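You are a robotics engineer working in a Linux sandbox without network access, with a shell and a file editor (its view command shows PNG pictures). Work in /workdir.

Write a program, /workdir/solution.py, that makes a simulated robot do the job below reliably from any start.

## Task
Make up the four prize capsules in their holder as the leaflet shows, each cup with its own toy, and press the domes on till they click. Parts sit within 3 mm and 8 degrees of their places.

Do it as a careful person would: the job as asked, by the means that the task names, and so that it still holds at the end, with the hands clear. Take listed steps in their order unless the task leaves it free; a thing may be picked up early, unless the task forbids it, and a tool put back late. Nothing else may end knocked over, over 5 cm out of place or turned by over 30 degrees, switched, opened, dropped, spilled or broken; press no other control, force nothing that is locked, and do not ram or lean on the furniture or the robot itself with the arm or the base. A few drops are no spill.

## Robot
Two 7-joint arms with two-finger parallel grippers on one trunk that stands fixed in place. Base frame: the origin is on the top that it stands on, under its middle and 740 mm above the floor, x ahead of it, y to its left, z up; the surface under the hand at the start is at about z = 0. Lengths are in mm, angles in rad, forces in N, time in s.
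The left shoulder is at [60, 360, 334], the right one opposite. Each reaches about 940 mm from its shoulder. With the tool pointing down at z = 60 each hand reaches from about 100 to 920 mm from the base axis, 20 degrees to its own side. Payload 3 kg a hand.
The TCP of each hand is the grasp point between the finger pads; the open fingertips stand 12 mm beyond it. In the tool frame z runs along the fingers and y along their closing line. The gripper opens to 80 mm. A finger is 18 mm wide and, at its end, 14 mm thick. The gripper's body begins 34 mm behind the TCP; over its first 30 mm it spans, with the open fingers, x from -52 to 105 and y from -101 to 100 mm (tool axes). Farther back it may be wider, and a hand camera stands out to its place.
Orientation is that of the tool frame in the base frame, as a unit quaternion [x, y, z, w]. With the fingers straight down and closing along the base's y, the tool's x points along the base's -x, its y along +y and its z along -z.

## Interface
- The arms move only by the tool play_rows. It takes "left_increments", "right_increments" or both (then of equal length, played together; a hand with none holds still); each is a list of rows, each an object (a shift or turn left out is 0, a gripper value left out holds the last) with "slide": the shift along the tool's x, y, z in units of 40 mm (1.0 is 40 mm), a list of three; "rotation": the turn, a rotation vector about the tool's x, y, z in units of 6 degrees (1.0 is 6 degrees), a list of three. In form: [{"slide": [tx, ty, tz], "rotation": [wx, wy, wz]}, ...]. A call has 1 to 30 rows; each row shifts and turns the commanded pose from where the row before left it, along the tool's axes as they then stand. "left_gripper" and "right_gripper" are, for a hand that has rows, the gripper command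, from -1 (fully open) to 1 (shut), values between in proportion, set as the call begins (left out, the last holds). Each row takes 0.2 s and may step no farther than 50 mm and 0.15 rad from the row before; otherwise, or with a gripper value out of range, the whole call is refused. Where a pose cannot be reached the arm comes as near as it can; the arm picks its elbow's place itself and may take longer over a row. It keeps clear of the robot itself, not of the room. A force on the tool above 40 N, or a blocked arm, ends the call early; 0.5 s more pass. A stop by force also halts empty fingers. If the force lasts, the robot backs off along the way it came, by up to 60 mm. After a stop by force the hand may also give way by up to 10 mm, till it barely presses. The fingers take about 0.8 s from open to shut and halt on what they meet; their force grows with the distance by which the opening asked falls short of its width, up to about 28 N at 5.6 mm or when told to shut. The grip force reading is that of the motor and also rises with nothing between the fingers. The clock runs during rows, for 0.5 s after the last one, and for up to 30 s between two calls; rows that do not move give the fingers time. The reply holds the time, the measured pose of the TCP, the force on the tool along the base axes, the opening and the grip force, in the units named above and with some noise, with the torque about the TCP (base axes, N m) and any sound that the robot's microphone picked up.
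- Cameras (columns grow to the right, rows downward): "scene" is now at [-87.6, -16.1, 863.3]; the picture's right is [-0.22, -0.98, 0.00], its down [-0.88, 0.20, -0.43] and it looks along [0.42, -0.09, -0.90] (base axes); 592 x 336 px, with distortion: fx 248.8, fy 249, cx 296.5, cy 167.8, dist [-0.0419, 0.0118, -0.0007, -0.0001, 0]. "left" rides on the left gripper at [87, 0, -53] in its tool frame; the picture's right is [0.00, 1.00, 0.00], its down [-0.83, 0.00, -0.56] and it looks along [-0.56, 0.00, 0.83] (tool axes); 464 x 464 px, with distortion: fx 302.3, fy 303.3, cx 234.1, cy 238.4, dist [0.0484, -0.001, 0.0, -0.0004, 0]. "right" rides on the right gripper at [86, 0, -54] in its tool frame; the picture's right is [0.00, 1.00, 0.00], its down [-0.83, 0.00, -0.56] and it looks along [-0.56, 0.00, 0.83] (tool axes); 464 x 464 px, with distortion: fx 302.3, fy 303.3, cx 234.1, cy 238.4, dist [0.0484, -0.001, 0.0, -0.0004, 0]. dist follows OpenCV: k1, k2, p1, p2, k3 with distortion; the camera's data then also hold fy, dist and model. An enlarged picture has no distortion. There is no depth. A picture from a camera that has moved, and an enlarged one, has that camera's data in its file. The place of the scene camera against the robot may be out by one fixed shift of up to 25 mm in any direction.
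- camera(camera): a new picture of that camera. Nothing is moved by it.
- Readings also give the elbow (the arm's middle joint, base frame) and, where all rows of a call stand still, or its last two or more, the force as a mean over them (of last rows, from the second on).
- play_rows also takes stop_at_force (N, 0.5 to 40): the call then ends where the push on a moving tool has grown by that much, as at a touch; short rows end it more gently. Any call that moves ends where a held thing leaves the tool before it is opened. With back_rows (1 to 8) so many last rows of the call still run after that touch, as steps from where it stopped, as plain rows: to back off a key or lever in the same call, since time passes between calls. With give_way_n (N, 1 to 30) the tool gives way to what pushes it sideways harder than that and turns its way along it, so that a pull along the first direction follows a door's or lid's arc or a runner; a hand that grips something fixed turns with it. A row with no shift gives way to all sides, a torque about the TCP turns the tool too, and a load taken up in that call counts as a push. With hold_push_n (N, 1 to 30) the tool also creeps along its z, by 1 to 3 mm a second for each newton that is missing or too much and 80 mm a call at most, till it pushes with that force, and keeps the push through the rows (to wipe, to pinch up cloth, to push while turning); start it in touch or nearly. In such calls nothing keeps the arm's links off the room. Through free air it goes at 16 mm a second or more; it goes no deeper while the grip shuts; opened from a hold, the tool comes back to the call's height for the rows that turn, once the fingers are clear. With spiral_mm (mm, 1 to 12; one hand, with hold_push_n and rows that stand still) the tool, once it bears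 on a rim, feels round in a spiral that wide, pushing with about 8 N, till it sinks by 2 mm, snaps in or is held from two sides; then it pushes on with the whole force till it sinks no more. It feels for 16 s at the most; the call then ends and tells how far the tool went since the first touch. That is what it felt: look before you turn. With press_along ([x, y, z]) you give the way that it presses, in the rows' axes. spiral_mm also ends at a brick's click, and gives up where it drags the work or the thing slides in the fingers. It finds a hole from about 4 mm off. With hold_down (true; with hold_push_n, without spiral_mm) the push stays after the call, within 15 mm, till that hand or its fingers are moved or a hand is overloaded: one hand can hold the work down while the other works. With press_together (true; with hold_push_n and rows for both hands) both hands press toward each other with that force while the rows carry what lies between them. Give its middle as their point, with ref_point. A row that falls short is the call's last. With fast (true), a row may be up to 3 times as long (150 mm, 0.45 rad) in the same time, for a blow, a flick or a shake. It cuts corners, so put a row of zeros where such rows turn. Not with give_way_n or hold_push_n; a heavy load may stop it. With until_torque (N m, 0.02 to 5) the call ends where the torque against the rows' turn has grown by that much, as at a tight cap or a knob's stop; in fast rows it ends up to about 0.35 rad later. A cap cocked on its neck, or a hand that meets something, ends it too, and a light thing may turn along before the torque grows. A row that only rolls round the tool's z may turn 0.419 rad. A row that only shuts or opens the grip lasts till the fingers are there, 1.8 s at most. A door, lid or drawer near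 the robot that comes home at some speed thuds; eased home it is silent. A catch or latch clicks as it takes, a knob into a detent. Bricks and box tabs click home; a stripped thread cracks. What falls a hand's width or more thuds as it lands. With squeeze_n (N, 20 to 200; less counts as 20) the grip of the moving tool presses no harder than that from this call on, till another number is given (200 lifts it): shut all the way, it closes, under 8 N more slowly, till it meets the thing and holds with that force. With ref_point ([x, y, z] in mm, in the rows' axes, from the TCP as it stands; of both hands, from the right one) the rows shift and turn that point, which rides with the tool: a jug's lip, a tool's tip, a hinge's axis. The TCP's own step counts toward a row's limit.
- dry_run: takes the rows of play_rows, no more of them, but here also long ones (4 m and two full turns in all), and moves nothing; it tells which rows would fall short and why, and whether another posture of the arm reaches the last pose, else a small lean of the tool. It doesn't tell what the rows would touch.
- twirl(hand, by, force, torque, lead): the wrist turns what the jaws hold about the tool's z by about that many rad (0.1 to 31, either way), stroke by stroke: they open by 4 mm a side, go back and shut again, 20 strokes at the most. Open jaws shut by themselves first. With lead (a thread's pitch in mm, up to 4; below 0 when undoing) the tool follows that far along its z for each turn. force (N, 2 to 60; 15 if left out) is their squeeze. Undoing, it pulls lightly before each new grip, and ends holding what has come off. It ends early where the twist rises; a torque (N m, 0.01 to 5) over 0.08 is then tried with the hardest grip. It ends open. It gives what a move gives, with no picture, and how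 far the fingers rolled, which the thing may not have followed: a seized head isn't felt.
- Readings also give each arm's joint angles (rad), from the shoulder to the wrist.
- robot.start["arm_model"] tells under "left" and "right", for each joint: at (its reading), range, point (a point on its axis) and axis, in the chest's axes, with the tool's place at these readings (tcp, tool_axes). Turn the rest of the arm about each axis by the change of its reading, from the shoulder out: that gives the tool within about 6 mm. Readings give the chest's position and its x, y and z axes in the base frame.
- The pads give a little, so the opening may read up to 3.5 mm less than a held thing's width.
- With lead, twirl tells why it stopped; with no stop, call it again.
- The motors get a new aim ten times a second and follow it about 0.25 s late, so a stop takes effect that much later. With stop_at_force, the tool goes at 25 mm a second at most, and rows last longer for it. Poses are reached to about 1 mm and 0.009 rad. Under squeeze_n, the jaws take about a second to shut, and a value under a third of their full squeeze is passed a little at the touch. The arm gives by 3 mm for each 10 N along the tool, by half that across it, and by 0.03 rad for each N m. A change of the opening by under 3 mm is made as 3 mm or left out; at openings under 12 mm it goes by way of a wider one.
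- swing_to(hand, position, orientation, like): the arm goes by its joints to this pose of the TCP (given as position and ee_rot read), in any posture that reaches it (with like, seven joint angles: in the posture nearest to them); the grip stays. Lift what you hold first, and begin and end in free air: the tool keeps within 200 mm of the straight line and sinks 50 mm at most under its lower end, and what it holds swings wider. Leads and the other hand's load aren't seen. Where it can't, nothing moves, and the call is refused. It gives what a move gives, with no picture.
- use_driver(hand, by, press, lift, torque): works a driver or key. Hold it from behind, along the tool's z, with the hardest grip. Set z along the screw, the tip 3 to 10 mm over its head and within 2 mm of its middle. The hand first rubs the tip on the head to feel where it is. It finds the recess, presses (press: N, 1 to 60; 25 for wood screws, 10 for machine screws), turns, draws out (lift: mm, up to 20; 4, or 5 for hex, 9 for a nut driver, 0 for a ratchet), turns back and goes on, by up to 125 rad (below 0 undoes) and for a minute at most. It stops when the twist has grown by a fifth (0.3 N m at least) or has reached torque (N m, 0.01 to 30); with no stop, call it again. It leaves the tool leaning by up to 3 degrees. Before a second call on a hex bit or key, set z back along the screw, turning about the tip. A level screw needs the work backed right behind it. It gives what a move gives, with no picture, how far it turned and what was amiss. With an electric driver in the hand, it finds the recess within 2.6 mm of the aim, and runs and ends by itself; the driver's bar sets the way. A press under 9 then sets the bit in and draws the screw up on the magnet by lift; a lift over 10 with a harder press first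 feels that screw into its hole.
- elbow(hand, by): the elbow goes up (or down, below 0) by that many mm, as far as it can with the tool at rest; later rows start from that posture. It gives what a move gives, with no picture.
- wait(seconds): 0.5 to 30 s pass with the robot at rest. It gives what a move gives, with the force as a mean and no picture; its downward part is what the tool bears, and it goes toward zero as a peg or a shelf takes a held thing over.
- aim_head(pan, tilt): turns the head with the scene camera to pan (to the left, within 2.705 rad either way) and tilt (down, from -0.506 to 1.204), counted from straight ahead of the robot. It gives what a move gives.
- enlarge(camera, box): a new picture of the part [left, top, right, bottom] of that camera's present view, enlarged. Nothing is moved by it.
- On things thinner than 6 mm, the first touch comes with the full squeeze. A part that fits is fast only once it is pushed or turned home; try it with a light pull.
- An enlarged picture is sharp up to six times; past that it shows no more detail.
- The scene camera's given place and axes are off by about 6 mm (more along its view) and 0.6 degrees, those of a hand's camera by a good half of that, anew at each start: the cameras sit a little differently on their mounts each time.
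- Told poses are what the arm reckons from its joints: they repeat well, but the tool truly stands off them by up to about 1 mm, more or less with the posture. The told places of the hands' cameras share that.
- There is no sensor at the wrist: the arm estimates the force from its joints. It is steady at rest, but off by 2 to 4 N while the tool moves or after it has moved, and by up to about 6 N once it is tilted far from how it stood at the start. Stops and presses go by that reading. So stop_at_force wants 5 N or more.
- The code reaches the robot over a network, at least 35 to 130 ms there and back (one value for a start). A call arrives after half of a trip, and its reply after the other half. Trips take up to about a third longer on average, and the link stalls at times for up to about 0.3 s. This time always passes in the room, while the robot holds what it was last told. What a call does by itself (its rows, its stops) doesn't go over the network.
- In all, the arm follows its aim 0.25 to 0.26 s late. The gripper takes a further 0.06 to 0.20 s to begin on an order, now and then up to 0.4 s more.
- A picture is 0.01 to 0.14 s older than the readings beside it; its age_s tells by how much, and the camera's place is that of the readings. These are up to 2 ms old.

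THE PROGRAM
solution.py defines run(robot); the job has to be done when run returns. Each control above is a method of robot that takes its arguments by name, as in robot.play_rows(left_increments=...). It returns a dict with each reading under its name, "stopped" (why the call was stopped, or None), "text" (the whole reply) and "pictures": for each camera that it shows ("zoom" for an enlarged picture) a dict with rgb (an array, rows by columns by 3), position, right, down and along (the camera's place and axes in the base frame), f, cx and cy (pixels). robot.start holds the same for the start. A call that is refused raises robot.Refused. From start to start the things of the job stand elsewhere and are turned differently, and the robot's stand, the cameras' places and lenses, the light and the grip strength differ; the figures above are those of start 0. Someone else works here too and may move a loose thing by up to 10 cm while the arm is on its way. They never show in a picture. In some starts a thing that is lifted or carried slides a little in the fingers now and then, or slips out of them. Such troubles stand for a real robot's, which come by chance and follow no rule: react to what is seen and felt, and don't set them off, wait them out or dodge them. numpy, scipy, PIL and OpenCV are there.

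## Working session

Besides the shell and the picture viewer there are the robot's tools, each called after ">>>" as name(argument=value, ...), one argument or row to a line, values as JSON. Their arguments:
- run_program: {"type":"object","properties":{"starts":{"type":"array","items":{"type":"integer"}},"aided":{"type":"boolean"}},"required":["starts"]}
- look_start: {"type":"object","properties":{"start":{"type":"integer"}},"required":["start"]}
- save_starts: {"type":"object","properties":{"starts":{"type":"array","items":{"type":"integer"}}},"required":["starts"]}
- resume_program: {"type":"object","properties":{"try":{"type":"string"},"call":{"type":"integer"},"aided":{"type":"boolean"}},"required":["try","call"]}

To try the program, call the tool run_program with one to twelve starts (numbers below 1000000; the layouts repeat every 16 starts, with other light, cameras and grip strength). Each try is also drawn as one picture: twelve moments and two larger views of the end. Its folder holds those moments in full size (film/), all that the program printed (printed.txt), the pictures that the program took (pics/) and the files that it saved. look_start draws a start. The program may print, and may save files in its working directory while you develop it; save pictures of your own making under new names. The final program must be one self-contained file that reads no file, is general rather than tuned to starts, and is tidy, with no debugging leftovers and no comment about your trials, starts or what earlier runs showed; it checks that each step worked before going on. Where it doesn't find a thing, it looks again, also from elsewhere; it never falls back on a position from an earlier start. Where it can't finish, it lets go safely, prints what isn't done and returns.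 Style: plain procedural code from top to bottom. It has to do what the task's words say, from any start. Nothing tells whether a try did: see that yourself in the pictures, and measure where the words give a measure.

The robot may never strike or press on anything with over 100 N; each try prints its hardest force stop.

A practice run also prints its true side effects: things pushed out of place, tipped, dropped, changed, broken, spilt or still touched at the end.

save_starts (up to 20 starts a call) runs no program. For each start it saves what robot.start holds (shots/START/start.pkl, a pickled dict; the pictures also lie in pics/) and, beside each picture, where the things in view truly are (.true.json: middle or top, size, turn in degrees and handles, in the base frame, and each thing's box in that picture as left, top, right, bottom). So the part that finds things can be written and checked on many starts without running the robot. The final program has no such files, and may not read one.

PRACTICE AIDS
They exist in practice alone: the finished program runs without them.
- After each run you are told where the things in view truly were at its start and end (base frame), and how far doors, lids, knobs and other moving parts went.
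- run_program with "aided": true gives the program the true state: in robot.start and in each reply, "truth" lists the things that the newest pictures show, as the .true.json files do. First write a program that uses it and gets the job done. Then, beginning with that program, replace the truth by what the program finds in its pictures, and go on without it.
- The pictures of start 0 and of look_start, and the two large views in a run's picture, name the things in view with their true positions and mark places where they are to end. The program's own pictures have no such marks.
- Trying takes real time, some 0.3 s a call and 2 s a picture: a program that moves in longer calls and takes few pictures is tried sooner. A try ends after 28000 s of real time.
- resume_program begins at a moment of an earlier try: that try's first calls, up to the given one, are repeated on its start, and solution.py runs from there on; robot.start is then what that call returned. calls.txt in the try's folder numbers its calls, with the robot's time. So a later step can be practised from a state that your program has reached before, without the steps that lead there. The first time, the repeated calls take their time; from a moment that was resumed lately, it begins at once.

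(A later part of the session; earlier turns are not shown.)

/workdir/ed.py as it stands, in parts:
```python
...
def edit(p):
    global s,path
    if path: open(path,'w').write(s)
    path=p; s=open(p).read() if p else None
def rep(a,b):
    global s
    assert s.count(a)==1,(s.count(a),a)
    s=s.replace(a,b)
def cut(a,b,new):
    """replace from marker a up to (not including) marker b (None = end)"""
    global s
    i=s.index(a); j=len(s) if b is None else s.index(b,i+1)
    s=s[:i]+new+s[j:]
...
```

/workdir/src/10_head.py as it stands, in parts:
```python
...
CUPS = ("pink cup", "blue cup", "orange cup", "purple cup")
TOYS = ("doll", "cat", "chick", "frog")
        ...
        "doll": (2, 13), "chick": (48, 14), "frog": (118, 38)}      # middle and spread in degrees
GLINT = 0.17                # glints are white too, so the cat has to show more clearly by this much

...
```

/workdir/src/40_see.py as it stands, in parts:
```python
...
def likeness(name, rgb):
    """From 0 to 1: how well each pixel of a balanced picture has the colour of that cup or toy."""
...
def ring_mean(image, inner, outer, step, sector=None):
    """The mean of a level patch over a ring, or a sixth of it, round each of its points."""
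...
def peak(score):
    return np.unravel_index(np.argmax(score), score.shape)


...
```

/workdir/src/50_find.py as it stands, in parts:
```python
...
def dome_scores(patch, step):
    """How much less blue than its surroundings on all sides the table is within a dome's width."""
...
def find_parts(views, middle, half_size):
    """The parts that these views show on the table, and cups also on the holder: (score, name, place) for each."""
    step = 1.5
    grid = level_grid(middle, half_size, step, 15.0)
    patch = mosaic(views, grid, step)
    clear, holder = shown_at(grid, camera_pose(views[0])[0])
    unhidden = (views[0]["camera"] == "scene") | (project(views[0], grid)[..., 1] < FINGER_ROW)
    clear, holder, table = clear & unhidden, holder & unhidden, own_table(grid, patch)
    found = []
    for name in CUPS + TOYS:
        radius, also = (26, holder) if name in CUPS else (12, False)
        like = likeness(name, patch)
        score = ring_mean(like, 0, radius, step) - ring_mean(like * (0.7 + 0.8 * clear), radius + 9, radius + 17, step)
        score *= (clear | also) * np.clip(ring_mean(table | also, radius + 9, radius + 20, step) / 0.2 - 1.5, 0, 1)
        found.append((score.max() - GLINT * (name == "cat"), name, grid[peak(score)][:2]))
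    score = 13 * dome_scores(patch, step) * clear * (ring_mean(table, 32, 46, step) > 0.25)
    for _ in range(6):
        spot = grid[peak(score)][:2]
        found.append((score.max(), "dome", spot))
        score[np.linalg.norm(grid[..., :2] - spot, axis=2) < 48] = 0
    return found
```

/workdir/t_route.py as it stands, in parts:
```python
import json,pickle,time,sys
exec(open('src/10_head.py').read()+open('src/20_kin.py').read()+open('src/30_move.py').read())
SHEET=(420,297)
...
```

```bash
cd /workdir && cat src/55_measure.py src/80_job.py src/dev_trace.py
```

```text
# ---------------------------------------------------------------- measuring things

def band_outline(view, kind, foot, lean=(0, 0), squash=0.0):
    """The edges of a band in a picture: their pixels, and the directions in which it gets brighter.

    A grip narrows the band's radius across the camera's line of sight by `squash`.
    """
    radius, height, half_width, half_height, sides = BANDS[kind]
    axes = camera_pose(view)[1]
    tipped = (Rotation.from_rotvec([*lean, 0]) * Rotation.from_euler("z", bearing(axes[:, 0]) + np.pi / 2)).as_matrix()
    circle = heading(np.linspace(0, 2 * np.pi, 72, endpoint=False)).T
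    outward = circle @ tipped[:, :2].T
    points = foot + (circle * [radius, radius - squash]) @ tipped[:, :2].T + height * tipped[:, 2]
    middle, wider, higher = project(view, points + np.array([0 * outward, outward, 0 * outward + tipped[:, 2]]))
    normal = (np.roll(middle, 1, 0) - np.roll(middle, -1, 0)) @ [[0, 1], [-1, 0]]
    normal *= (np.sign(((wider - middle) * normal).sum(1)) / np.linalg.norm(normal, axis=1))[:, None]
    half = (half_width * np.abs(((wider - middle) * normal).sum(1))
            + half_height * np.abs(((higher - middle) * normal).sum(1)))[:, None]
    return np.vstack([middle + side * half * normal for side in sides]), np.vstack([-side * normal for side in sides])


def brightness(view):
    if "brightness" not in view:
        grey = view["rgb"] @ np.float32([0.45, 0.4, 0.15])
        view["brightness"] = cv2.GaussianBlur(40 * np.log(grey + 25), (0, 0), 0.9)
    return view["brightness"]


def edges_near(view, pixels, normals, window):
    """How far along each normal the nearest clear rise in brightness lies; NaN where there is none."""
    steps = np.arange(-window - 1, window + 1.01, 0.25)
    line = pixels[:, None] + steps[:, None] * normals[:, None]
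    rise = 4 * np.gradient(ndimage.map_coordinates(brightness(view), [line[..., 1], line[..., 0]], order=1,
                                                   cval=np.nan), axis=1)
    rise = np.nan_to_num(rise) * np.isfinite(rise).all(1)[:, None]
    best = (np.sqrt(np.maximum(rise, 0)) * (1 - 0.4 * (steps / (window + 1)) ** 2)).argmax(1)
    top = rise[np.arange(len(rise)), best]
    weight = np.maximum(rise - 0.6 * top[:, None], 0) * (np.abs(steps - steps[best][:, None]) <= 1.5)
    return np.where((top > 0.5) & (np.abs(steps[best]) <= window), weight @ steps / (weight.sum(1) + 1e-9), np.nan)


def fit_outlines(outlines, start, leeway, windows):
    """Fit the numbers that `outlines` turns into (view, pixels, normals) to the pictures' edges.

    Gives them, and the share of the outlines' points that lie on an edge.
    """
    numbers, leeway = np.array(start, float), np.array(leeway, float)
    for window in windows:
        drawn = outlines(numbers)
        pixels, normals = (np.vstack([outline[k] for outline in drawn]) for k in (1, 2))
        offsets = np.concatenate([edges_near(*outline, window) for outline in drawn])
        seen = np.isfinite(offsets)
        nudged = np.array([np.vstack([outline[1] for outline in outlines(numbers + nudge / 20)])
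                           for nudge in np.diag(leeway)])
        slopes = 20 * ((nudged - pixels) * normals).sum(2).T[seen]
        misses, drift = offsets[seen], (numbers - start) / leeway
        for _ in range(8):
            weighted = slopes.T / (1 + (misses / max(0.5, window / 4)) ** 2)
            step = np.linalg.solve(weighted @ slopes + np.eye(len(numbers)), weighted @ offsets[seen] - drift)
            misses = offsets[seen] - slopes @ step
        numbers = numbers + step * leeway
    inside = ((pixels > 3) & (pixels < drawn[0][0]["size"] - 4)).all(1)
    return numbers, (np.abs(misses) < 1).sum() / max(inside.sum(), len(inside) / 3)


def band_votes(views, kind, foot, reach, lean=(0, 0)):
    """Where, within `reach` of `foot` and in its plane, the pictures show such a band best."""
    radius, height, half_width, half_height, sides = BANDS[kind]
    step, size, tipped = 0.5, int((radius + 5) / 0.5), Rotation.from_rotvec([*lean, 0]).as_matrix()
    grid = foot + level_grid((0, 0), [reach + size * step] * 2, step, height) @ tipped.T
    slopes = [np.nan_to_num(np.gradient(cv2.GaussianBlur(sample(view, grid, brightness(view)), (0, 0), 0.8)))
              for view in views]
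    slopes = np.mean([slope / np.maximum(np.hypot(*slope), 1.5) for slope in slopes], 0)
    offsets = np.mgrid[-size:size + 1, -size:size + 1] * step
    distance = np.hypot(*offsets) + 1e-9
    half = half_width + half_height / 2
    weight = sum(-side * np.exp(-((distance - radius - side * half) / 0.5) ** 2) for side in sides)
    patterns = (weight * offsets / distance / np.abs(weight).sum()).astype(np.float32)
    votes = sum(cv2.matchTemplate(slope.astype(np.float32), pattern, cv2.TM_CCORR)
                for slope, pattern in zip(slopes, patterns))
    return votes.max(), grid[size:, size:][peak(votes)] - height * tipped[:, 2]


def fit_band(views, kind, foot, free, lean=(0, 0), squash=0.0):
    """A band's foot, its lean, and the share of it that shows there.

    `free` gives the leeway of its place, its height and its lean.
    """
    def outlines(trial):
        return [(view, *band_outline(view, kind, trial[:3], trial[3:], squash)) for view in views]

    numbers, share = fit_outlines(outlines, [*foot, *lean], np.repeat(free, (2, 1, 2)) + 1e-5, (6, 4, 2.5, 2))
    return numbers[:3], numbers[3:], share


def measure_band(view, kind, foot, reach, height=0.0, lean=0.0):
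    """Fit a level band that lies within `reach` of `foot`, with so much leeway of its height and its lean."""
    return fit_band([view], kind, band_votes([view], kind, foot, reach)[1], (3, height, lean))


def find_tilted_band(views, kind, spot):
    """Fit a band that lies near `spot` at any height and with any lean up to an eighth of a turn."""
    leans = [lean for lean in product(np.arange(-0.75, 0.8, 0.15), repeat=2) if np.hypot(*lean) < 0.8]
    guesses = sorted(((*band_votes(views, kind, at(spot, level), 22, lean), lean)
                      for level in range(0, 34, 4) for lean in leans), key=lambda guess: -guess[0])
    fits = [fit_band(views, kind, foot, (3, 3, 0.1), lean) for _, foot, lean in guesses[:12]]
    return max(fits, key=lambda fit: fit[2])


def dark_spots(view, middle):
    """The pixels of the small black spots near a point, and how faint each is against what lies round it."""
    scale = view["f"] / np.linalg.norm(middle - camera_pose(view)[0])
    value = cv2.GaussianBlur(view["rgb"].max(2), (0, 0), 0.15 * scale)
    size = 2 * int(2.4 * scale) + 1
    around = cv2.morphologyEx(value, cv2.MORPH_CLOSE, cv2.getStructuringElement(cv2.MORPH_ELLIPSE, (size, size)))
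    depth = np.maximum(0.62 - value / (around + 1), 0) * (around > 60)
    labels, count = ndimage.label(depth > 0)
    indices = np.arange(1, count + 1)
    areas = ndimage.sum(depth > 0, labels, indices) / scale ** 2
    kept = indices[(areas > 0.7) & (areas < 11) & (ndimage.maximum(depth, labels, indices) > 0.1)] if count else []
    spots = np.array(ndimage.center_of_mass(np.minimum(depth, 0.1), labels, kept)).reshape(-1, 2)
    circle = heading(np.arange(16) * np.pi / 8)[:, None]
    inner, outer = (ndimage.map_coordinates(value, spots.T[..., None] + radius * circle, order=1, mode="nearest")
                    for radius in (0.5 * scale, 2.1 * scale))
    return spots[:, ::-1], np.maximum(0, inner.mean(1) / (np.sort(outer)[:, 3] + 1) - 0.4) / 0.45


def find_face(view, toy, foot, reach, faced):
    """A toy's foot, within `reach` of `foot`, and the way it faces; None if its eyes don't show.

    `faced` is the way it faced before, if that is known: it tells its left eye from its right.
    """
    half, height, ahead = EYES[toy]
    pixels, faint = dark_spots(view, foot + height * UP)
    spots, best = unproject(view, pixels, foot[2] + height)[:, :2], (1.0, None)
    for pair in map(list, permutations(range(len(spots)), 2)):
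        right_eye, left_eye = spots[pair]
        face = bearing(left_eye - right_eye) - np.pi / 2
        middle = (left_eye + right_eye) / 2 - ahead * heading(face)
        doubt = np.linalg.norm([(apart(left_eye, right_eye) / 2 / half - 1) / 0.15, apart(middle, foot) / reach,
                                faint[pair].max()])
        if doubt < best[0] and (faced is None or np.cos(face - faced) > 0):
            best = (doubt, (at(middle, foot[2]), wrap(face)))
    return best[1]


def toy_outline(view, spot):
    """The camera's place, and how far the toy at `spot` reaches in each direction; NaN where it is hidden."""
    step, eye = 0.75, camera_pose(view)[0]
    grid = level_grid(spot, (75, 75), step, 14.0)
    tint = np.ptp(np.log(mosaic([view], grid, step) / TABLE), axis=2)
    distance = np.linalg.norm(grid[..., :2] - spot[:2], axis=2)
    shown = shown_at(grid, eye)[0] & np.isfinite(tint) & (distance < 42)
    labels = ndimage.label(ndimage.binary_opening(shown & (tint > 0.22), iterations=2))[0]
    inner = labels[(distance < 12) & (labels > 0)]
    if not len(inner):
        return eye, TURNS * np.nan
    toy = labels == np.bincount(inner).argmax()
    reaches, cut_off = grid[toy][:, :2] @ heading(TURNS), ndimage.binary_dilation(~shown, iterations=3)[toy]
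    return eye, np.where(cut_off[reaches.argmax(0)], np.nan, reaches.max(0))


def toy_body(toy, tilt, toward):
    """Points round a toy, from its middle, with its head tipped by `tilt` to the bearing `toward`."""
    heights = np.linspace(-0.5, 0.5, 6) * SIZES[toy].height
    points = [at(radius * way, height) for radius, height in zip(PROFILES[toy], heights) for way in heading(TURNS).T]
    return Rotation.from_euler("yz", [tilt, toward]).apply(points)


def fit_toy(toy, outlines, spot, tilt=0.0, toward=0.0):
    """Fit a toy that stands or lies on the table to its outlines. Gives the misfit, and x, y, tilt and bearing."""
    def misses(trial):
        body = toy_body(toy, trial[2] * bool(tilt), trial[3])
        body += at(trial, -body[:, 2].min())
        casts = [eye + (body - eye) * (14 - eye[2]) / (body[:, 2:] - eye[2]) for eye, _ in outlines]
        gaps = np.array([(cast[:, :2] @ heading(TURNS)).max(0) - reach for cast, (_, reach) in zip(casts, outlines)])
        return np.append(gaps[np.isfinite(gaps)], (trial - start) * [0.05, 0.05, 12, 1])

    start = np.array([*spot[:2], tilt, toward])
    fit = least_squares(misses, start, x_scale=[1, 1, 0.1, 0.1], loss="soft_l1", max_nfev=20)
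    return fit.cost / len(fit.fun), fit.x


def fit_camera(camera, views, holder, leeway):
    """Correct a camera's mount from its views of the empty seats. Gives the holder, or None if it doesn't fit."""
    def rims(trial):
        world[camera + " fix"] = trial[:6]
        return np.array([project(view, at(seat, BANDS["seat"][1])) for view in views for seat in seats_of(trial[6:])])

    def outlines(trial):
        world[camera + " fix"] = trial[:6]
        return [(view, *band_outline(view, "seat", at(seat, 0))) for view in views for seat in seats_of(trial[6:])]

    start = np.append(world.get(camera + " fix", np.zeros(6)), holder)
    votes = [max(((view, *band_votes([view], "seat", at(seat, level), 18)) for level in range(-16, 17, 4)),
                 key=lambda vote: vote[1]) for view in views for seat in seats_of(holder)]
    pixels = np.array([project(view, foot + BANDS["seat"][1] * UP) for view, _, foot in votes])
    clear = np.array([vote for _, vote, _ in votes]) > 0.3
    trace("votes", np.round([vote for _, vote, _ in votes], 2))
    start = least_squares(lambda trial: np.append((rims(trial) - pixels)[clear], (trial - start) / leeway),
                          start, x_scale=leeway, loss="soft_l1").x
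    numbers, share = fit_outlines(outlines, start, leeway, (4, 3, 2, 1.5))
    world[camera + " fix"] = numbers[:6]
    trace("fit", share)
    return numbers[6:] if share > 0.6 and clear.reshape(-1, 4).any(0).all() else None


# ---------------------------------------------------------------- the job

def sits_right(part, middle):
    """Whether a cup or toy may be left as it is. With each correction, a little more is allowed."""
    trace("sits", part["name"], part["foot"] - middle, np.degrees(askew(part)))
    slack = 1 + 0.18 * min(part["corrections"], 4)
    return apart(part["foot"], middle) < slack * OFF and abs(askew(part)) < slack * ASKEW


def try_to_put_in(part, wary):
    """One go at a part. Tells whether it sits right now. Its place is cleared if it has to be found anew.

    When `wary`, it isn't taken for granted that the part stands upright.
    """
    name = part["name"]
    plan = None if wary and set_upright(part) else come_over(part)
    if not plan:
        part["foot"] = None
        return False
    pick, drops = plan
    hand = pick["hand"]
    if name != "dome" and part["foot"][2] > 6:
        middle = place_for(hand, part)
        if sits_right(part, middle):
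            return True
        part["corrections"] += 1
        if name in TOYS:
            set_right(hand, part, middle)
            return False
    hold = take_up(part, pick)
    if not hold:
        look_over_table()
        if len(part["failed"]) > 1 and part["foot"][2] < 6:
            part["foot"] = None
        return False
    if not carry(hand, part, drops):
        trace_part("LOST", part, (now["stopped"], now[hand + "_finger_gap"], position(hand)))
        part["failed"].append(pick["yaw"])
        fell_at_seat = not holds(hand, part) and apart(position(hand), seat_foot(part)) < 40
        put_aside(hand, part, 0)
        look_over_table()
        part.update(foot=seat_foot(part) if fell_at_seat else None, face=None)
        return False
    set_down(hand, part, hold)
    if name == "dome":
        return press_home(hand, part)
    return measure(hand, part, 9) and sits_right(part, place_for(hand, part))


def put_in(part):
    """Fetch a part and put it in its place, over again till it sits right."""
    visited = []
    for go in range(14):
        if part["foot"] is None:
            visited.append(whereabouts(part["name"], visited, seat_foot(part)))
            part.update(foot=visited[-1].copy(), face=None)
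        trace("=====", part["name"], part["seat"], part["foot"])
        if try_to_put_in(part, go > 1 or part["failed"] or over_holder(part["foot"], part["size"].radius - 5)):
            return
    raise Stuck("it doesn't get into its place")


def empty_hands():
    """Lower whatever a hand still holds till it touches, and let it go."""
    for hand in HANDS:
        if now[hand]["load"]:
            move(hand, at(position(hand), now[hand]["load"]), pace=5, stop_at_force=8)
            set_fingers(hand, 70)
            now[hand]["load"] = 0.0
            rise(hand, 130)


def make_up_capsules():
    """All cups, then all toys, then all domes. A part that is stuck is tried again after the others."""
    wanted = [[new_part(name, seat=seat) for name in (*pair, "dome")]
              for seat, pair in enumerate(zip(world["cups"], world["toys"]))]
    reasons = {}
    for count in (3, 3, 2, 2, 1, 1, 3, 2, 1):
        for seat, parts in enumerate(wanted):
            if len(parts) == count:
                try:
                    put_in(parts[0])
                    world["placed"].append(parts.pop(0)["name"])
                except (Stuck, now["robot"].Refused) as reason:
                    trace("NOTE stuck", parts[0]["name"], reason)
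                    reasons[seat] = reason
                    empty_hands()
    for seat, parts in enumerate(wanted):
        if parts:
            print(f"Not done in capsule {seat + 1} from the left: {', '.join(part['name'] for part in parts)}.",
                  f"The {parts[0]['name']}: {reasons[seat]}.")


def run(robot):
    now.update(robot.start, robot=robot, clicks=0)
    world.update(loose=[], placed=[], tops=[BANDS["seat"][1]] * 4, span=(-400, 400))
    read_arm_models(robot.start)
    for hand in HANDS:
        take_aim_from_readings(hand)
        note_mount(hand, robot.start["pictures"][hand])
        rise(hand, 390)
    try:
        clear_the_view()
        settle_cameras(survey())
        look_over_table()
        trace("loose", world["loose"])
        make_up_capsules()
    except (Stuck, robot.Refused) as reason:
        print(f"Nothing is done: {reason}.")
    clear_the_view()


np.set_printoptions(precision=2, suppress=True, linewidth=200, legacy="1.25")
LOG = open("trace.txt", "w")


def trace(*a):
    print(f"[{now.get('t', 0):.0f}]", *[round(float(x), 2) if isinstance(x, (float, np.floating)) else x for x in a], file=LOG, flush=True)


def true_of(name, foot):
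    words = name.split()
    things = [t for t in now.get("truth", []) if all(w in t["name"] for w in words)]
    return min(things, key=lambda t: apart(t["centre"], foot), default=None)


def trace_part(tag, part, extra):
    t = true_of(part["name"], part["foot"])
    more = ""
    if t:
        more = f"| err {part['foot'] - at(t['centre'], t['foot_top_z'][0])} tilt {t['tilt']}"
        if part["face"] is not None:
            more += f" yaw err {np.degrees(wrap(part['face'] - np.radians(t['yaw'] - 90))):.1f}"
    trace(tag, part["name"], part["foot"], part["face"] and round(np.degrees(part["face"]), 1), extra, more)


def trace_seat(seat):
    spot = seats_of(world["holder"])[seat]
    trace("TRUE", [(t["name"].split()[-1], np.array(t["centre"]) - at(spot, 0), t["yaw"], t["tilt"]) for t in now.get("truth", []) if apart(t["centre"], spot) < 25])


import copy
import pickle
import sys
LOOKS = open("looks.pkl", "wb")
plain_look = look


def look(camera, point=None, width=None):
    view = plain_look(camera, point, width)
    frame = sys._getframe(1)
    pickle.dump({"camera": camera, "told": view["told"], "point": point, "width": width, "by": frame.f_code.co_name, "from": frame.f_back.f_code.co_name,
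                 "part": strip(frame.f_locals.get("part")), "world": copy.deepcopy(world),
                 "now": {k: strip(v) for k, v in now.items() if k not in ("robot", "arm_model", "text", "pictures")}}, LOOKS)
    LOOKS.flush()
    return view


def strip(v):
    return {k: strip(x) for k, x in v.items() if k != "rgb"} if isinstance(v, dict) else tuple(v) if isinstance(v, Size) else v


def restore(robot, run):
    import glob
    with open(glob.glob(f"/workdir/runs/{run}*/looks.pkl")[0], "rb") as h:
        while True:
            l = pickle.load(h)
            if l["now"]["t"] >= robot.start["t"] - 0.25: break
    world.update(l["world"]); now.update(l["now"])
    if "left" not in now:
        s = pickle.load(open("/workdir/shots/0/start.pkl", "rb")); now.update(s); read_arm_models(s)
        for hand in HANDS: note_mount(hand, s["pictures"][hand])
    now.update(robot.start, robot=robot)
    for hand in HANDS: now[hand].setdefault("aim", (position(hand), orientation(hand)))
    trace("restored", l["now"]["t"], robot.start["t"], l["by"], l["part"])
    return l["part"] and dict(l["part"], size=SIZES[kind_of(l["part"]["name"])])
```

```bash
cd /workdir && cat src/70_handle.py
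```

```text
# ---------------------------------------------------------------- getting hold of a part

def new_part(name, foot=None, seat=None):
    """What is known of a part. `face` is the way a toy faces, and `tilt` a rotation vector. `failed` lists
    the hand's yaws in goes that failed."""
    return {"name": name, "size": SIZES[kind_of(name)], "seat": seat, "foot": foot, "face": None, "tilt": np.zeros(2),
            "failed": [], "corrections": 0}


def is_level(part):
    return part["size"] == SIZES[kind_of(part["name"])]


def seat_foot(part):
    return at(seats_of(world["holder"])[part["seat"]], part["size"].level)


def hover_height(part):
    """The TCP's height from which a hand looks at the part and comes down on it."""
    return part["foot"][2] + part["size"].grip + 46


def grip_point(part, yaw, lean, short):
    """Where the TCP is in the grip. A leaning hand keeps its fingertips off the table."""
    return part["foot"] + at(-short * heading(yaw), max(part["size"].grip, 13.5 + 8 * lean))


def failures(part, yaw):
    """How often the part has been handled in vain with the hand at about this yaw."""
    return sum(abs(wrap(yaw - failed)) < 0.6 for failed in part["failed"])


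def carry_plans(part, tried):
    """Plans, best first: a way to the part, not near a yaw in `tried`, and the ways on to its seat.

    A toy's two yaws differ by the turn that it needs, and best show its face to the camera.
    """
    size, foot, seat, front = part["size"], part["foot"], seat_foot(part), world["holder"][2]
    onward = front if part["face"] is None else part["face"] + np.pi
    plans = []
    for hand in HANDS:
        picks = ways_to(hand, foot[:2], foot[2] + size.grip, hover_height(part), onward + TURNS, size.width + 20,
                        posts_around(foot))
        drops = ways_to(hand, seat[:2], seat[2] + size.grip, max(*world["tops"], 36) + size.grip + 10, front + TURNS,
                        size.width + 10, posts_around(seat))
        for pick in picks:
            aside = abs(wrap(pick["yaw"] - onward))
            fitting = [drop for drop in drops if part["face"] is None
                       or abs(wrap(pick["yaw"] - onward - drop["yaw"] + front)) < 0.01]
            if fitting and all(abs(wrap(pick["yaw"] - yaw)) > 1.5 for yaw in tried):
                changes = np.abs([drop["posture"] - pick["posture"] for drop in fitting])
                costs = (np.array([drop["cost"] + 0.3 * abs(wrap(drop["yaw"] - front)) + 3 * failures(part, drop["yaw"])
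                                   for drop in fitting]) + 0.25 * changes.max(1) + 0.4 * changes[:, 4])
                cost = (pick["cost"] + costs.min() + 0.25 * np.abs(pick["posture"] - joints(hand)).max()
                        + 0.5 * (position(other(hand))[2] < 300) + 3 * failures(part, pick["yaw"])
                        + (part["face"] is not None) * (0.8 * min(aside, 1) + 2.5 * (aside > 0.9)))
                plans.append((cost, pick, [fitting[index] for index in costs.argsort()]))
    return [plan[1:] for plan in sorted(plans, key=lambda plan: plan[0])]


def ways_in_stance(part, yaws, lean, short):
    """Both hands' ways to the part at these yaws, leaning so much and with the TCP so far short of its axis."""
    point, gap, posts = grip_point(part, yaws[0], lean, short), part["size"].width + 20, posts_around(part["foot"])
    return [dict(way, short=short) for hand in HANDS
            for way in ways_to(hand, point[:2], point[2], hover_height(part), np.array(yaws), gap, posts, lean)]


def any_ways(part):
    """Ways to the part with any yaw, or with the hand leaning away from the nearest pillar or seat; best first."""
    tall = pillars() + [(*seat, 32) for seat in seats_of(world["holder"])]
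    facing = bearing(min(tall, key=lambda post: apart(post, part["foot"]) - post[2])[:2] - part["foot"][:2])
    stances = [(TURNS, 0, 0)] + [([facing + aside], lean, short) for aside in (0, -0.35, 0.35)
                                 for lean, short in LEANS if short < part["size"].radius]
    return sorted((way for stance in stances for way in ways_in_stance(part, *stance)),
                  key=lambda way: way["cost"] + 3 * way["lean"] + 0.15 * way["short"]
                  + 25 * abs(part["tilt"] @ heading(way["yaw"])))


def measure(hand, part, reach, level=False):
    """Look closely within `reach` of the part's place. Tells whether it was measured there.

    With `level`, a cup's or dome's height is measured too.
    """
    kind, foot = kind_of(part["name"]), part["foot"]
    if kind in TOYS:
        found = find_face(look(hand, foot + EYES[kind][1] * UP, 36 + 2 * reach), kind, foot, reach, part["face"])
        if found:
            part["foot"], part["face"] = found
        trace_part("face", part, found is not None)
        return found is not None
    view = look(hand, foot + BANDS[kind][1] * UP, 62 + 2 * reach)
    found, _, share = measure_band(view, kind, foot, reach, height=2 * level)
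    clear = share > (0.5 if level else 0.3)
    if clear:
        part["foot"] = found
    trace_part("band", part, share)
    return clear


def sight(hand, part):
    """From above, find the part on the table anew. Tells whether it is about there."""
    name, view = part["name"], look(hand)
    if name == "dome":
        spot, _, score = measure_band(view, name, at(part["foot"], 0), 35)
    else:
        score, _, spot = next(found for found in find_parts([view], part["foot"], (150, 150)) if found[1] == name)
    trace("sight", name, score, spot[:2] - part["foot"][:2])
    forget(part["foot"])
    if score < 0.5:
        return False
    if name in TOYS:
        spot = fit_toy(name, [toy_outline(view, spot)], spot)[1]
    if apart(spot, part["foot"]) > 10:
        part["face"] = None
    if part["face"] is None:
        part["foot"] = at(spot, 0)
    note_parts([(1, name, part["foot"][:2])])
    return True


def come_over(part):
    """Bring a hand over the part, ready to grip it. Gives the plan, or None if the part has to be found anew."""
    tried = []
    for _ in range(8):
        plans = carry_plans(part, tried if part["face"] is None else [])
        pick, drops = next((plan for plan in plans[:24:3] if take_way(plan[0])), (None, None))
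        if not pick:
            if part["foot"][2] < 6 and not (part["name"] in TOYS and set_upright(part)):
                bring_out(part)
            return None
        hand, planned = pick["hand"], part["face"]
        if part["foot"][2] < 6 and not sight(hand, part):
            return None
        if apart(part["foot"], pick["target"]) > 25:
            tried = []
            continue
        measured = measure(hand, part, 9)
        if part["name"] not in TOYS:
            if not measured:
                forget(part["foot"])
            return (pick, drops) if measured else None
        if part["foot"][2] > 6 and not measured:
            part["failed"].append(pick["yaw"])
        elif planned is not None and part["face"] is not None and abs(wrap(part["face"] - planned)) < 0.2:
            return dict(pick, yaw=pick["yaw"] + wrap(part["face"] - planned)), drops
        tried.append(pick["yaw"])
    return None


def holds(hand, part):
    return abs(now[hand + "_finger_gap"] - part["size"].width) < part["size"].play


def in_hand(hand, part):
    """The part's foot in the tool's frame, and how its face is turned against the hand."""
    turn = None if part["face"] is None else wrap(part["face"] - yaw_of(hand))
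    return orientation(hand).inv().apply(part["foot"] - position(hand)), turn


def follow(hand, part, hold):
    """Set the part's place from the hand that holds it."""
    part["foot"] = position(hand) + orientation(hand).apply(hold[0])
    part["face"] = None if hold[1] is None else wrap(yaw_of(hand) + hold[1])


def rise(hand, height):
    for _ in range(3):
        if position(hand)[2] > height or move(hand, at(now[hand]["aim"][0], height), pace=12):
            return


def let_go(hand, part):
    """Open the fingers, at first only a little, so that they don't kick the part, and lift them clear."""
    set_fingers(hand, now[hand + "_finger_gap"] + (1.6 if part["name"] in TOYS else 2.5))
    set_fingers(hand, part["size"].width + part["size"].play + 8)
    now[hand]["load"] = 0.0
    rise(hand, hover_height(part))


def take_up(part, way):
    """Grip the part and lift it. Gives its hold in the hand, or None."""
    hand, stance = way["hand"], (way["yaw"], way["lean"], way["short"])
    level, top, point = part["foot"][2], hover_height(part), grip_point(part, *stance)
    set_fingers(hand, part["size"].width + 20)
    if move(hand, at(point, top), turn=pointing_down(way["yaw"], way["lean"])):
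        move(hand, point, pace=12, stop_at_force=10)
    there = np.linalg.norm(position(hand) - point) < 3
    if there and not way["lean"] and is_level(part):
        there = measure(hand, part, 5, level=True) or part["name"] in TOYS
    if there and apart(grip_point(part, *stance), position(hand)) < 3:
        set_fingers(hand, 0, squeeze_n=20)
        trace("gripped", now[hand + "_finger_gap"], position(hand) - point)
        if holds(hand, part):
            forget(part["foot"])
            offset, turn = in_hand(hand, part)
            now[hand]["load"] = point[2] - level
            rise(hand, top)
            return offset * [1, 0, 1], turn
    trace("NOTE grip failed", part["name"], there, now[hand + "_finger_gap"], position(hand) - point)
    part["foot"][2] = level
    part["failed"].append(way["yaw"])
    let_go(hand, part)
    return None


# ---------------------------------------------------------------- awkward parts

def free_spots(place):
    """Spots on the table where a hand has room on all its sides, the nearest to `place` first."""
    spots = level_grid((300, 0), (180, 460), 20, 0.0).reshape(-1, 3)
    near, far = (np.column_stack([spots + height * UP, np.full(len(spots), radius)])[:, None]
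                 for height, radius in ((10, 55), (80, 120)))
    room = np.minimum.reduce([post_clearance(near, posts_around(np.zeros(2))), post_clearance(far, pillars()),
                              leaflet_clearance(far)])
    return sorted(spots[room > 0], key=lambda spot: apart(spot, place))


def put_aside(hand, part, lean):
    """Set the held part on a free spot of the table, with the hand leaning so much, or else where it is."""
    low = now[hand]["load"]
    if holds(hand, part):
        take_nearest([way for spot in free_spots(position(hand))[:60:10] for yaw in TURNS[::3, None]
                      for way in ways_to(hand, spot[:2], low, low + 60, yaw, 60, posts_around(spot), lean)])
        trace("ASIDE", position(hand), joints(hand), now[hand + "_finger_gap"])
    if holds(hand, part):
        if move(hand, at(now[hand]["aim"][0], low + 8), pace=12, stop_at_force=10):
            sink(hand, 8, pace=5, stop_at_force=8)
        note_parts([(1, part["name"], position(hand)[:2])])
    part["foot"] = at(position(hand), 0)
    let_go(hand, part)


def bring_out(wanted):
    """Move a part that an upright hand can't take or see from its front, or else its neighbour, to a free spot.

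    If there is no way to either, a hand looks whether the part really lies where it was thought to.
    """
    parts = [wanted] + [new_part(name, at(place, 0)) for name, place in world["loose"]
                        if 22 < apart(place, wanted["foot"]) < 90]
    part, way = next(((part, way) for part in parts for way in any_ways(part)[:30:3] if take_way(way)), (None, None))
    if not way:
        trace("NOTE no way", wanted["foot"])
        way = is_level(wanted) and take_nearest(viewing_ways(wanted["foot"], 40, 140))
        if way:
            sight(way["hand"], wanted)
        return
    planned = part["foot"]
    trace("BRING OUT", part["name"], way["hand"], way["lean"], way["short"], way["own"], part["foot"])
    if is_level(part):
        if not sight(way["hand"], part) or apart(part["foot"], planned) > 7:
            return
        measure(way["hand"], part, 9)
    if take_up(part, way):
        put_aside(way["hand"], part, way["lean"])


def views_round(part):
    """Views of a part from up to three sides."""
    ways, views = viewing_ways(part["foot"], 30, 110), []
    while len(views) < 3 and (way := take_nearest(ways)):
        if not (views or part["name"] == "dome" or sight(way["hand"], part)):
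            break
        views.append(look(way["hand"], at(part["foot"], 14), 4 * part["size"].radius + 55))
        ways = [later for later in ways if abs(wrap(later["yaw"] - way["yaw"])) > 1.2]
    return views


def turn_over(part, yaws, lean, height):
    """Take a part with the hand leaning forward, and let it go at that height with the hand leaning back so much."""
    ways = [dict(way, cost=way["cost"] - 30 * ahead + 3 * failures(part, yaw))
            for ahead in (0.6, 0.48, 0.25, 0) for yaw in yaws for way in ways_in_stance(part, [yaw], ahead, 4)]
    way = take_nearest(ways)
    if not way:
        bring_out(part)
    elif take_up(part, way):
        trace("TURN", part["name"], way["lean"], now[way["hand"] + "_finger_gap"])
        now[way["hand"]]["load"] = height
        put_aside(way["hand"], part, lean)
        forget(part["foot"])
        look_over_table()


def stand_up(part, views):
    """If a toy has toppled, stand it up. Tells whether it had."""
    name = part["name"]
    outlines = [toy_outline(view, part["foot"]) for view in views]
    starts = [(0, 0)] + [(tilt, toward) for tilt in (LYING[name], 2.7) for toward in TURNS[::6]]
    pose = min((fit_toy(name, outlines, part["foot"], *start) for start in starts), key=lambda fit: fit[0])[1]
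    trace_part("POSE", part, np.degrees(pose[2:]))
    if abs(pose[2]) > 0.5:
        turn_over(dict(part, size=SIZES["toppled"], foot=at(pose, 0), face=None), [pose[3] + np.pi], -1.05, 26.0)
    return abs(pose[2]) > 0.5


def set_level(part, views):
    """If a cup or dome lies tilted or upside down, set it level on the table. Tells whether it did lie so."""
    kind, size = kind_of(part["name"]), part["size"]
    foot, lean, share = find_tilted_band(views, kind, part["foot"])
    tilt = np.linalg.norm(lean)
    trace_part("POSE", dict(part, foot=foot), (np.degrees(tilt), share))
    if kind == "cup" and share < 0.55:
        turn_over(dict(part, size=SIZES["upturned"]), TURNS[::3], -1.45, 55.0)
    elif share < 0.25:
        return False
    elif kind == "dome" and 22 < foot[2] < 33:
        yaws = bearing(lean) - np.pi / 2 + np.array([0, -0.6, 0.6])
        turn_over(dict(part, size=SIZES["upturned"], foot=at(foot, 0)), yaws, -1.45, 55.0)
    elif tilt > 0.05:
        point = foot + Rotation.from_rotvec([*lean, 0]).apply(size.grip * UP)
        low = max(foot[2] - size.radius * np.sin(tilt), 0)
        bring_out(dict(part, size=size._replace(grip=point[2] - low, play=9.0), tilt=lean, foot=at(point, low)))
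    else:
        part["foot"] = at(foot, max(foot[2], 0))
        return False
    return True


def set_upright(part):
    """Look at a loose part from all sides, and set it upright if it isn't. Tells whether there was need."""
    views = views_round(part) if part["foot"][2] < 6 else []
    return len(views) > 1 and (stand_up if part["name"] in TOYS else set_level)(part, views)


# ---------------------------------------------------------------- putting a part in its place

def carry(hand, part, drops):
    """Bring the held part over its seat. Tells whether it got there in the hand."""
    return any(holds(hand, part) and take_way(drop) for drop in drops[:15:3]) and holds(hand, part)


def place_for(hand, part):
    """Where the hand's camera shows that the part's foot belongs: a cup in its seat's ring, a dome on
    its cup, and a toy midway between the middles of both."""
    kind, goal = kind_of(part["name"]), seat_foot(part)
    view, shifts = look(hand, at(goal, 25), 80), []
    for band in {"cup": ["seat"], "dome": ["cup"]}.get(kind, ["seat", "cup"]):
        foot = at(goal, FLOOR if band == "cup" else 0)
        found, _, share = measure_band(view, band, foot, 4, height=3 * (kind == "dome"))
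        trace("under", band, found - foot, share)
        if share > 0.25:
            shifts.append(found - foot)
    return goal + np.mean(shifts, 0) if shifts else goal


def measure_held(hand, part, hold):
    """The part's hold as the hand's camera shows it now. A toy may have turned, a cup or dome slid down."""
    kind = kind_of(part["name"])
    follow(hand, part, hold)
    before = dict(part)  # dev
    if kind in TOYS:
        measure(hand, part, 5)
        trace("held", orientation(hand).inv().apply(part["foot"] - before["foot"]), before["face"] and np.degrees(wrap(part["face"] - before["face"])))
    else:
        view = look(hand, part["foot"] + BANDS[kind][1] * UP, 70)
        squash = 0.73 if kind == "cup" else max(0, 51 - now[hand + "_finger_gap"]) / 2
        found, _, share = max((fit_band([view], kind, part["foot"] - slid * UP, (0.05, 2, 0), squash=squash)
                               for slid in np.arange(0, 10, 1.5)), key=lambda fit: fit[2])
        if kind == "dome":
            found = fit_band([view], kind, found, (0.5, 0.5, 0), squash=squash)[0]
        trace("held (3, 0.1)", squash, orientation(hand).inv().apply(found - part["foot"]), np.zeros(2), share)
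        if share > 0.25:
            part["foot"] = found
    trace_part("over", part, 0)
    return in_hand(hand, part)


def line_up(hand, hold, goal, yaw, within):
    """Bring the held part's foot to `goal`. The arm follows no tiny step, so it comes at it anew in short hops."""
    target = goal - pointing_down(yaw).apply(hold[0])
    move(hand, target, turn=pointing_down(yaw), pace=8, stop_at_force=10)
    for hop in range(14):
        miss = apart(goal, position(hand) + orientation(hand).apply(hold[0]))
        trace("line up", miss, position(hand)[2] - target[2])
        if miss < within * (1 + hop / 14) or now["stopped"]:
            break
        move(hand, target + at(2 * heading(2.4 * hop), 4), target, pace=5)
    return not now["stopped"]


def set_down(hand, part, hold):
    """From over its seat, put the held part in its place and let go.

    A dome is let go just over the cup's rim: pushed on in the grip, it would jolt the cup and shift the toy.
    """
    kind, yaw = kind_of(part["name"]), yaw_of(hand)
    if kind == "dome":
        line_up(hand, hold, at(seat_foot(part), RIM + 16), yaw, 5)
    goal = place_for(hand, part)
    hold = measure_held(hand, part, hold)
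    if hold[1] is not None:
        yaw = world["holder"][2] + np.pi - hold[1]
    ready = 25.0 if kind == "cup" else RIM + 4
    if line_up(hand, hold, at(goal, ready), yaw, 0.35 if kind == "dome" else 0.6):
        depths = {"cup": ready - goal[2] - 0.3, "dome": ready - goal[2] - 5.3}
        sink(hand, depths.get(kind, now[hand]["aim"][0][2] - TIP - RIM - 1.5), pace=5, stop_at_force=8)
    follow(hand, part, hold)
    trace("down", part["foot"] - goal, now["stopped"], now[hand + "_finger_gap"])
    part["foot"][2] = part["size"].level
    world["tops"][part["seat"]] = part["size"].level + part["size"].height
    let_go(hand, part)


def dome_on_seat(hand, part):
    """Measure a dome on its cup. Gives how far it leans, or None if it isn't there."""
    foot = at(part["foot"], part["size"].level + 1.5)
    found, lean, share = measure_band(look(hand, foot, 76), "dome", foot, 7, height=3, lean=0.1)
    trace("dome on seat", found - seat_foot(part), lean * 57, share)
    if share < 0.3:
        return None
    part["foot"] = found
    return np.linalg.norm(lean)


def press_home(hand, part):
    """Press a dome that lies level on its cup with shut fingers, harder each time. Tells whether it went home."""
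    move(hand, part["foot"] + 53 * UP, pace=12)
    lean = dome_on_seat(hand, part)
    if lean is None or lean > 0.03 or part["foot"][2] > RIM - 1.4:
        trace("NOTE cocked")
        part["failed"].append(yaw_of(hand))
        return False
    loose, clicks = part["foot"], now["clicks"]
    set_fingers(hand, 0)
    going = move(hand, loose + (part["size"].height + TIP + 3) * UP, pace=5, stop_at_force=10)
    unloaded = now[hand + "_wrist_force"][2]
    for _ in range(10):
        if not going or now["clicks"] > clicks or now[hand + "_wrist_force"][2] - unloaded > 31:
            break
        going = sink(hand, 1.5)
        trace("press", position(hand) - loose, np.subtract(now[hand + "_wrist_force"], [0, 0, unloaded]), now["clicks"] - clicks)
    sink(hand, now[hand]["aim"][0][2] - loose[2] - 53, pace=4)
    set_fingers(hand, 70)
    seen = dome_on_seat(hand, part) is not None
    rise(hand, hover_height(part))
    trace("capsule", now["clicks"] > clicks, part["foot"] - loose)
    trace_seat(part["seat"])
    return now["clicks"] > clicks or (seen and part["foot"][2] < loose[2] - 0.9)


def askew(part):
    """How far a toy has to turn to face the holder's front."""
    return 0 if part["face"] is None else wrap(world["holder"][2] + np.pi - part["face"])


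def set_right(hand, part, middle):
    """Turn a toy by turning its cup, or else push it to `middle` between half-shut fingers."""
    if abs(askew(part)) > ASKEW:
        yaws, turn = TURNS, np.clip(askew(part), -0.7, 0.7)
        low, gap = FLOOR + SIZES["cup"].grip, SIZES["cup"].width
    else:
        yaws, turn = bearing(middle - part["foot"]) + np.array([-np.pi / 2, np.pi / 2]), 0
        low, gap = RIM + TIP + 1.3, NUDGE_GAPS[part["name"]]
    trace("SET RIGHT", part["name"], np.degrees(askew(part)), middle - part["foot"])
    set_fingers(hand, gap + 22)
    way = take_nearest(ways_to(hand, middle[:2], low, hover_height(part), yaws, gap + 22, posts_around(middle)))
    if (way and move(hand, at(middle, low + 10), pace=12, stop_at_force=10)
            and move(hand, at(middle, low), pace=5, stop_at_force=8)):
        set_fingers(hand, gap + 4)
        set_fingers(hand, 0 if turn else gap)
        trace("nudged", now[hand + "_finger_gap"], position(hand) - middle, now[hand + "_grasp_force"])
        if turn and move(hand, now[hand]["aim"][0], turn=pointing_down(way["yaw"] + turn)):
            part["face"] = wrap(part["face"] + turn)
        if not turn:
            part["foot"] = at(middle, part["size"].level)
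        set_fingers(hand, now[hand + "_finger_gap"] + 3)
        set_fingers(hand, gap + 12)
    rise(hand, hover_height(part))
```

```bash
cd /workdir && cat t_fp2.py && cat dv.py && ls runs | tail -30 && cat sm.py
```

```text
# head views and close sights of natural runs, and the hand searches of 061/062, through the present find_parts
from dv import *
def trace(*a): pass
from multiprocessing import Pool
def work(run):
    L=looks(run); rows=[]; span=(-400,400); seen=set()
    def go(views,mid,half,tag,truth,only=None):
        nonlocal span
        world['span']=span; f=find_parts(views,mid,half); span=world['span']; now['truth']=truth
        for sc,name,pl in f:
            if (only and name!=only) or (name in world['placed'] and name!='dome') or (sc<0.4 and not only): continue
            t=true_of(name,pl); rows.append((run[5:],tag,name,sc,pl,apart(t['centre'],pl) if t else 999))
    H=[l for l in L if l['camera']=='scene' and l['by'] in('head_views','table_views','<listcomp>')][:7]
    later=next(l for l in L if l['camera']!='scene' and l['by'] not in ('calibrate',))
    if len(H)==7:
        V=[enter(l) for l in H]; enter(later); go(V,(310,0),(320,760),'head',sum([l['now'].get('truth',[]) for l in H],[]))
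    for l in L:
        if l['camera']=='scene': continue
        if l['by'] in('look_over_table','search_by_hand'):
            v=enter(l); hand=l['camera']; here=position(hand)[:2]+110*heading(yaw_of(hand)); key=(*np.round(here/30),hand,round(yaw_of(hand),1))
            if key not in seen: seen.add(key); go([v],here,(260,260),'search',now.get('truth',[]))
        elif l['by']=='sight' and l['part']['name']!='dome' and len(rows)<200:
            v=enter(l); t=true_of(l['part']['name'],l['part']['foot'])
            if t and apart(t['centre'],l['part']['foot'])<30: go([v],l['part']['foot'],(150,150),'sight',now['truth'],l['part']['name'])
    return rows,(run[5:],np.round(span))
runs=sorted(sum([glob.glob('runs/'+a+'*') for a in sys.argv[1:]],[]))
with Pool(2) as p: res=p.map(work,runs,1)
rows=sum([r[0] for r in res],[]); pickle.dump(rows,open('fp2.pkl','wb'))
print(sorted({(int(r[1][0].split('start')[1])%16,*r[1][1]//20*20) for r in res}))
for tag in('head','search','sight'):
  for nm in ('cup','doll','cat','chick','frog','dome'):
    R=[r for r in rows if kind_of(r[2])==nm and r[1]==tag]; T=np.sort([r[3] for r in R if r[5]<35]); F=sorted([r for r in R if r[5]>=35 and r[3]>0.5],key=lambda r:-r[3])
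    if R: print(tag,nm,len(T),T[:4],'false',len(F),[(r[0][-2:],round(float(r[3]),2),r[4].round()) for r in F[:3]])
import json,glob,pickle,sys,time,re
exec(''.join(open(f).read() for f in sorted(glob.glob('/workdir/src/[0-8]*.py'))))
np.set_printoptions(precision=2,suppress=True,linewidth=170)
def trace(*a): print(*a)
def load_pic(f):
    p=json.load(open(f[:-4]+'.json')); p['rgb']=cv2.imread(f)[...,::-1].copy(); return p
def save(name,ims,cols=None,sc=1):
    cols=cols or len(ims); h=max(i.shape[0] for i in ims); w=max(i.shape[1] for i in ims)
    W=np.zeros((h*((len(ims)+cols-1)//cols),w*cols,3),np.uint8)
    for k,i in enumerate(ims):
        if i.ndim==2: i=np.dstack([i]*3)
        W[(k//cols)*h:(k//cols)*h+i.shape[0],(k%cols)*w:(k%cols)*w+i.shape[1]]=np.clip(i,0,255)
    if sc!=1: W=cv2.resize(W,None,fx=sc,fy=sc,interpolation=cv2.INTER_AREA if sc<1 else cv2.INTER_CUBIC)
    cv2.imwrite(name,W[...,::-1])
def truth0(i): return json.load(open(f'/workdir/shots/{i%16}/pics/000_scene.true.json'))['things']
def looks(run):
    """All looks of a run, with their views."""
    fs=sorted(glob.glob(f'{run}/pics/*_zoom.png'),key=lambda f:int(f.split('/')[-1].split('_')[0])); out=[]
    with open(f'{run}/looks.pkl','rb') as h:
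        while True:
            try: out.append(pickle.load(h))
            except EOFError: break
    if len(fs)>len(out): fs=fs[len(fs)-len(out):]
    for l,f in zip(out,fs): l['file']=f; l['run']=run
    return [l for l in out if 'file' in l]
def enter(l):
    world.clear(); world.update(l['world']); now.update(l['now'])
    if 'left' not in now: read_arm_models(pickle.load(open('/workdir/shots/0/start.pkl','rb')))
    v=view_of(load_pic(l['file']),l['camera']); v['told']=l.get('told',v['told']); return v
def true_of(name, foot):
    things = [t for t in now.get("truth", []) if all(w in t["name"] for w in name.split())]
    return min(things, key=lambda t: apart(t["centre"], foot), default=None)
055_start69
055_start70
055_start71
056_start72
056_start73
057_start74
057_start75
057_start76
057_start77
057_start78
057_start79
057_start80
057_start81
057_start82
057_start83
057_start84
057_start85
061_start77
062_start86
062_start87
062_start88
062_start89
062_start90
062_start91
062_start92
062_start94
062_start95
062_start96
062_start97
062_start99
import sys,glob,re
import numpy as np
for r in sorted(sum([glob.glob(f'runs/{a}*') for a in sys.argv[1:]],[])):
    print('##',r, open(r+'/printed.txt').read()[-150:].strip())
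    last=None; out=[]; errs=[]
    for l in open(r+'/trace.txt'):
        l=l.rstrip(); w=l.split('] ',1)[1] if '] ' in l else l
        nums=lambda s:[float(x) for x in re.findall(r'-?\d+\.?\d*(?:e-?\d+)?',s)]
        if w.startswith('====='):
            k=w.split('[')[0]
            pass
            last=k
        elif re.match(r'STOPPED|refused|LOST|POSE|STAND|SET RIGHT|route None|NOTE',w): out.append(re.sub(r'stopped in row|; the commanded.*|the force on the tool changed by as much as was asked| it found no way.*','',l)[:130]+'  <'+(last or '')[6:]+'>')
        elif w.startswith('BRING'): out.append(l)
        elif w.startswith('held ['):
            n=nums(w)
            if max(map(abs,n[:3]))>1.2 or (len(n)>3 and abs(n[3])>4): out.append(l[:150]+'  <'+last[6:]+'>')
        elif w.startswith('held (3, 0.1)'):
            n=nums(w)[3:]
            if max(map(abs,n[:3]))>1.5 or max(map(abs,n[3:5]))>1.5 or n[-1]<0.5: out.append(l[:150]+'  <'+last[6:]+'>')
        elif w.startswith('TRUE'):
            t=re.findall(r"\('(\w+)', array\(\[(.*?)\]\), (.*?), (.*?)\)",w)
            errs.append(' '.join('%s %.1f'%(a[:3],np.hypot(*nums(b)[:2]))+('/%d'%(float(c)+90) if a not in('cup','dome') else '')+(' z%d'%nums(b)[2] if a=='dome' and nums(b)[2]!=50 else '')+(' tilt'+d if d!='0' else '') for a,b,c,d in t))
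        elif w.startswith('loose'):
            n=w.count('array')
            if n!=12: out.append(l[:12]+' %d'%n)
        elif w.startswith('capsule False'): out.append(l[:30])
        elif w.startswith('calibrated') and nums(w)[4]<0.8: out.append(l[:150])
    print('\n'.join(o[:170] for o in (out if len(out)<16 else out[:14]+['... %d more'%(len(out)-14)]))); print(' | '.join(errs), l.split(' ')[0])
```

```bash
cd /workdir && cp -r src src_bak63 && cat ed.py && cat > tmp_ed.py <<'EOF'
from ed import *
edit('src/50_find.py')
cut('''    found = []
    for name in CUPS + TOYS:''','''    return found
''','''    found, score = [], 13 * dome_scores(patch, step) * clear * (ring_mean(table, 32, 46, step) > 0.25)
    glints = np.zeros_like(clear)
    for _ in range(6):
        found.append((score.max(), "dome", grid[peak(score)][:2]))
        distance = np.linalg.norm(grid[..., :2] - found[-1][2], axis=2)
        glints |= (distance < 30) & (score.max() > 0.55)
        score[distance < 48] = 0
    for name in CUPS + TOYS:
        radius, also = (26, holder) if name in CUPS else (12, False)
        like = likeness(name, patch) * ~(glints & (name == "cat"))
        score = ring_mean(like, 0, radius, step) - ring_mean(like * (0.7 + 0.8 * clear), radius + 9, radius + 17, step)
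        score *= (clear | also) * np.clip(ring_mean(table | also, radius + 9, radius + 20, step) / 0.2 - 1.5, 0, 1)
        found.append((score.max() - GLINT * (name == "cat"), name, grid[peak(score)][:2]))
''')
edit('src/10_head.py')
rep('GLINT = 0.17 ','GLINT = 0.0 ')
edit(None)
EOF
python3 tmp_ed.py; sed -n '/^def find_parts/,$p' src/50_find.py
```

```text
path=None; s=None
def edit(p):
    global s,path
    if path: open(path,'w').write(s)
    path=p; s=open(p).read() if p else None
def rep(a,b):
    global s
    assert s.count(a)==1,(s.count(a),a)
    s=s.replace(a,b)
def cut(a,b,new):
    """replace from marker a up to (not including) marker b (None = end)"""
    global s
    i=s.index(a); j=len(s) if b is None else s.index(b,i+1)
    s=s[:i]+new+s[j:]
import atexit; 
def find_parts(views, middle, half_size):
    """The parts that these views show on the table, and cups also on the holder: (score, name, place) for each."""
    step = 1.5
    grid = level_grid(middle, half_size, step, 15.0)
    patch = mosaic(views, grid, step)
    clear, holder = shown_at(grid, camera_pose(views[0])[0])
    unhidden = (views[0]["camera"] == "scene") | (project(views[0], grid)[..., 1] < FINGER_ROW)
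    clear, holder, table = clear & unhidden, holder & unhidden, own_table(grid, patch)
    found, score = [], 13 * dome_scores(patch, step) * clear * (ring_mean(table, 32, 46, step) > 0.25)
    glints = np.zeros_like(clear)
    for _ in range(6):
        found.append((score.max(), "dome", grid[peak(score)][:2]))
        distance = np.linalg.norm(grid[..., :2] - found[-1][2], axis=2)
        glints |= (distance < 30) & (score.max() > 0.55)
        score[distance < 48] = 0
    for name in CUPS + TOYS:
        radius, also = (26, holder) if name in CUPS else (12, False)
        like = likeness(name, patch) * ~(glints & (name == "cat"))
        score = ring_mean(like, 0, radius, step) - ring_mean(like * (0.7 + 0.8 * clear), radius + 9, radius + 17, step)
        score *= (clear | also) * np.clip(ring_mean(table | also, radius + 9, radius + 20, step) / 0.2 - 1.5, 0, 1)
        found.append((score.max() - GLINT * (name == "cat"), name, grid[peak(score)][:2]))
    return found
```

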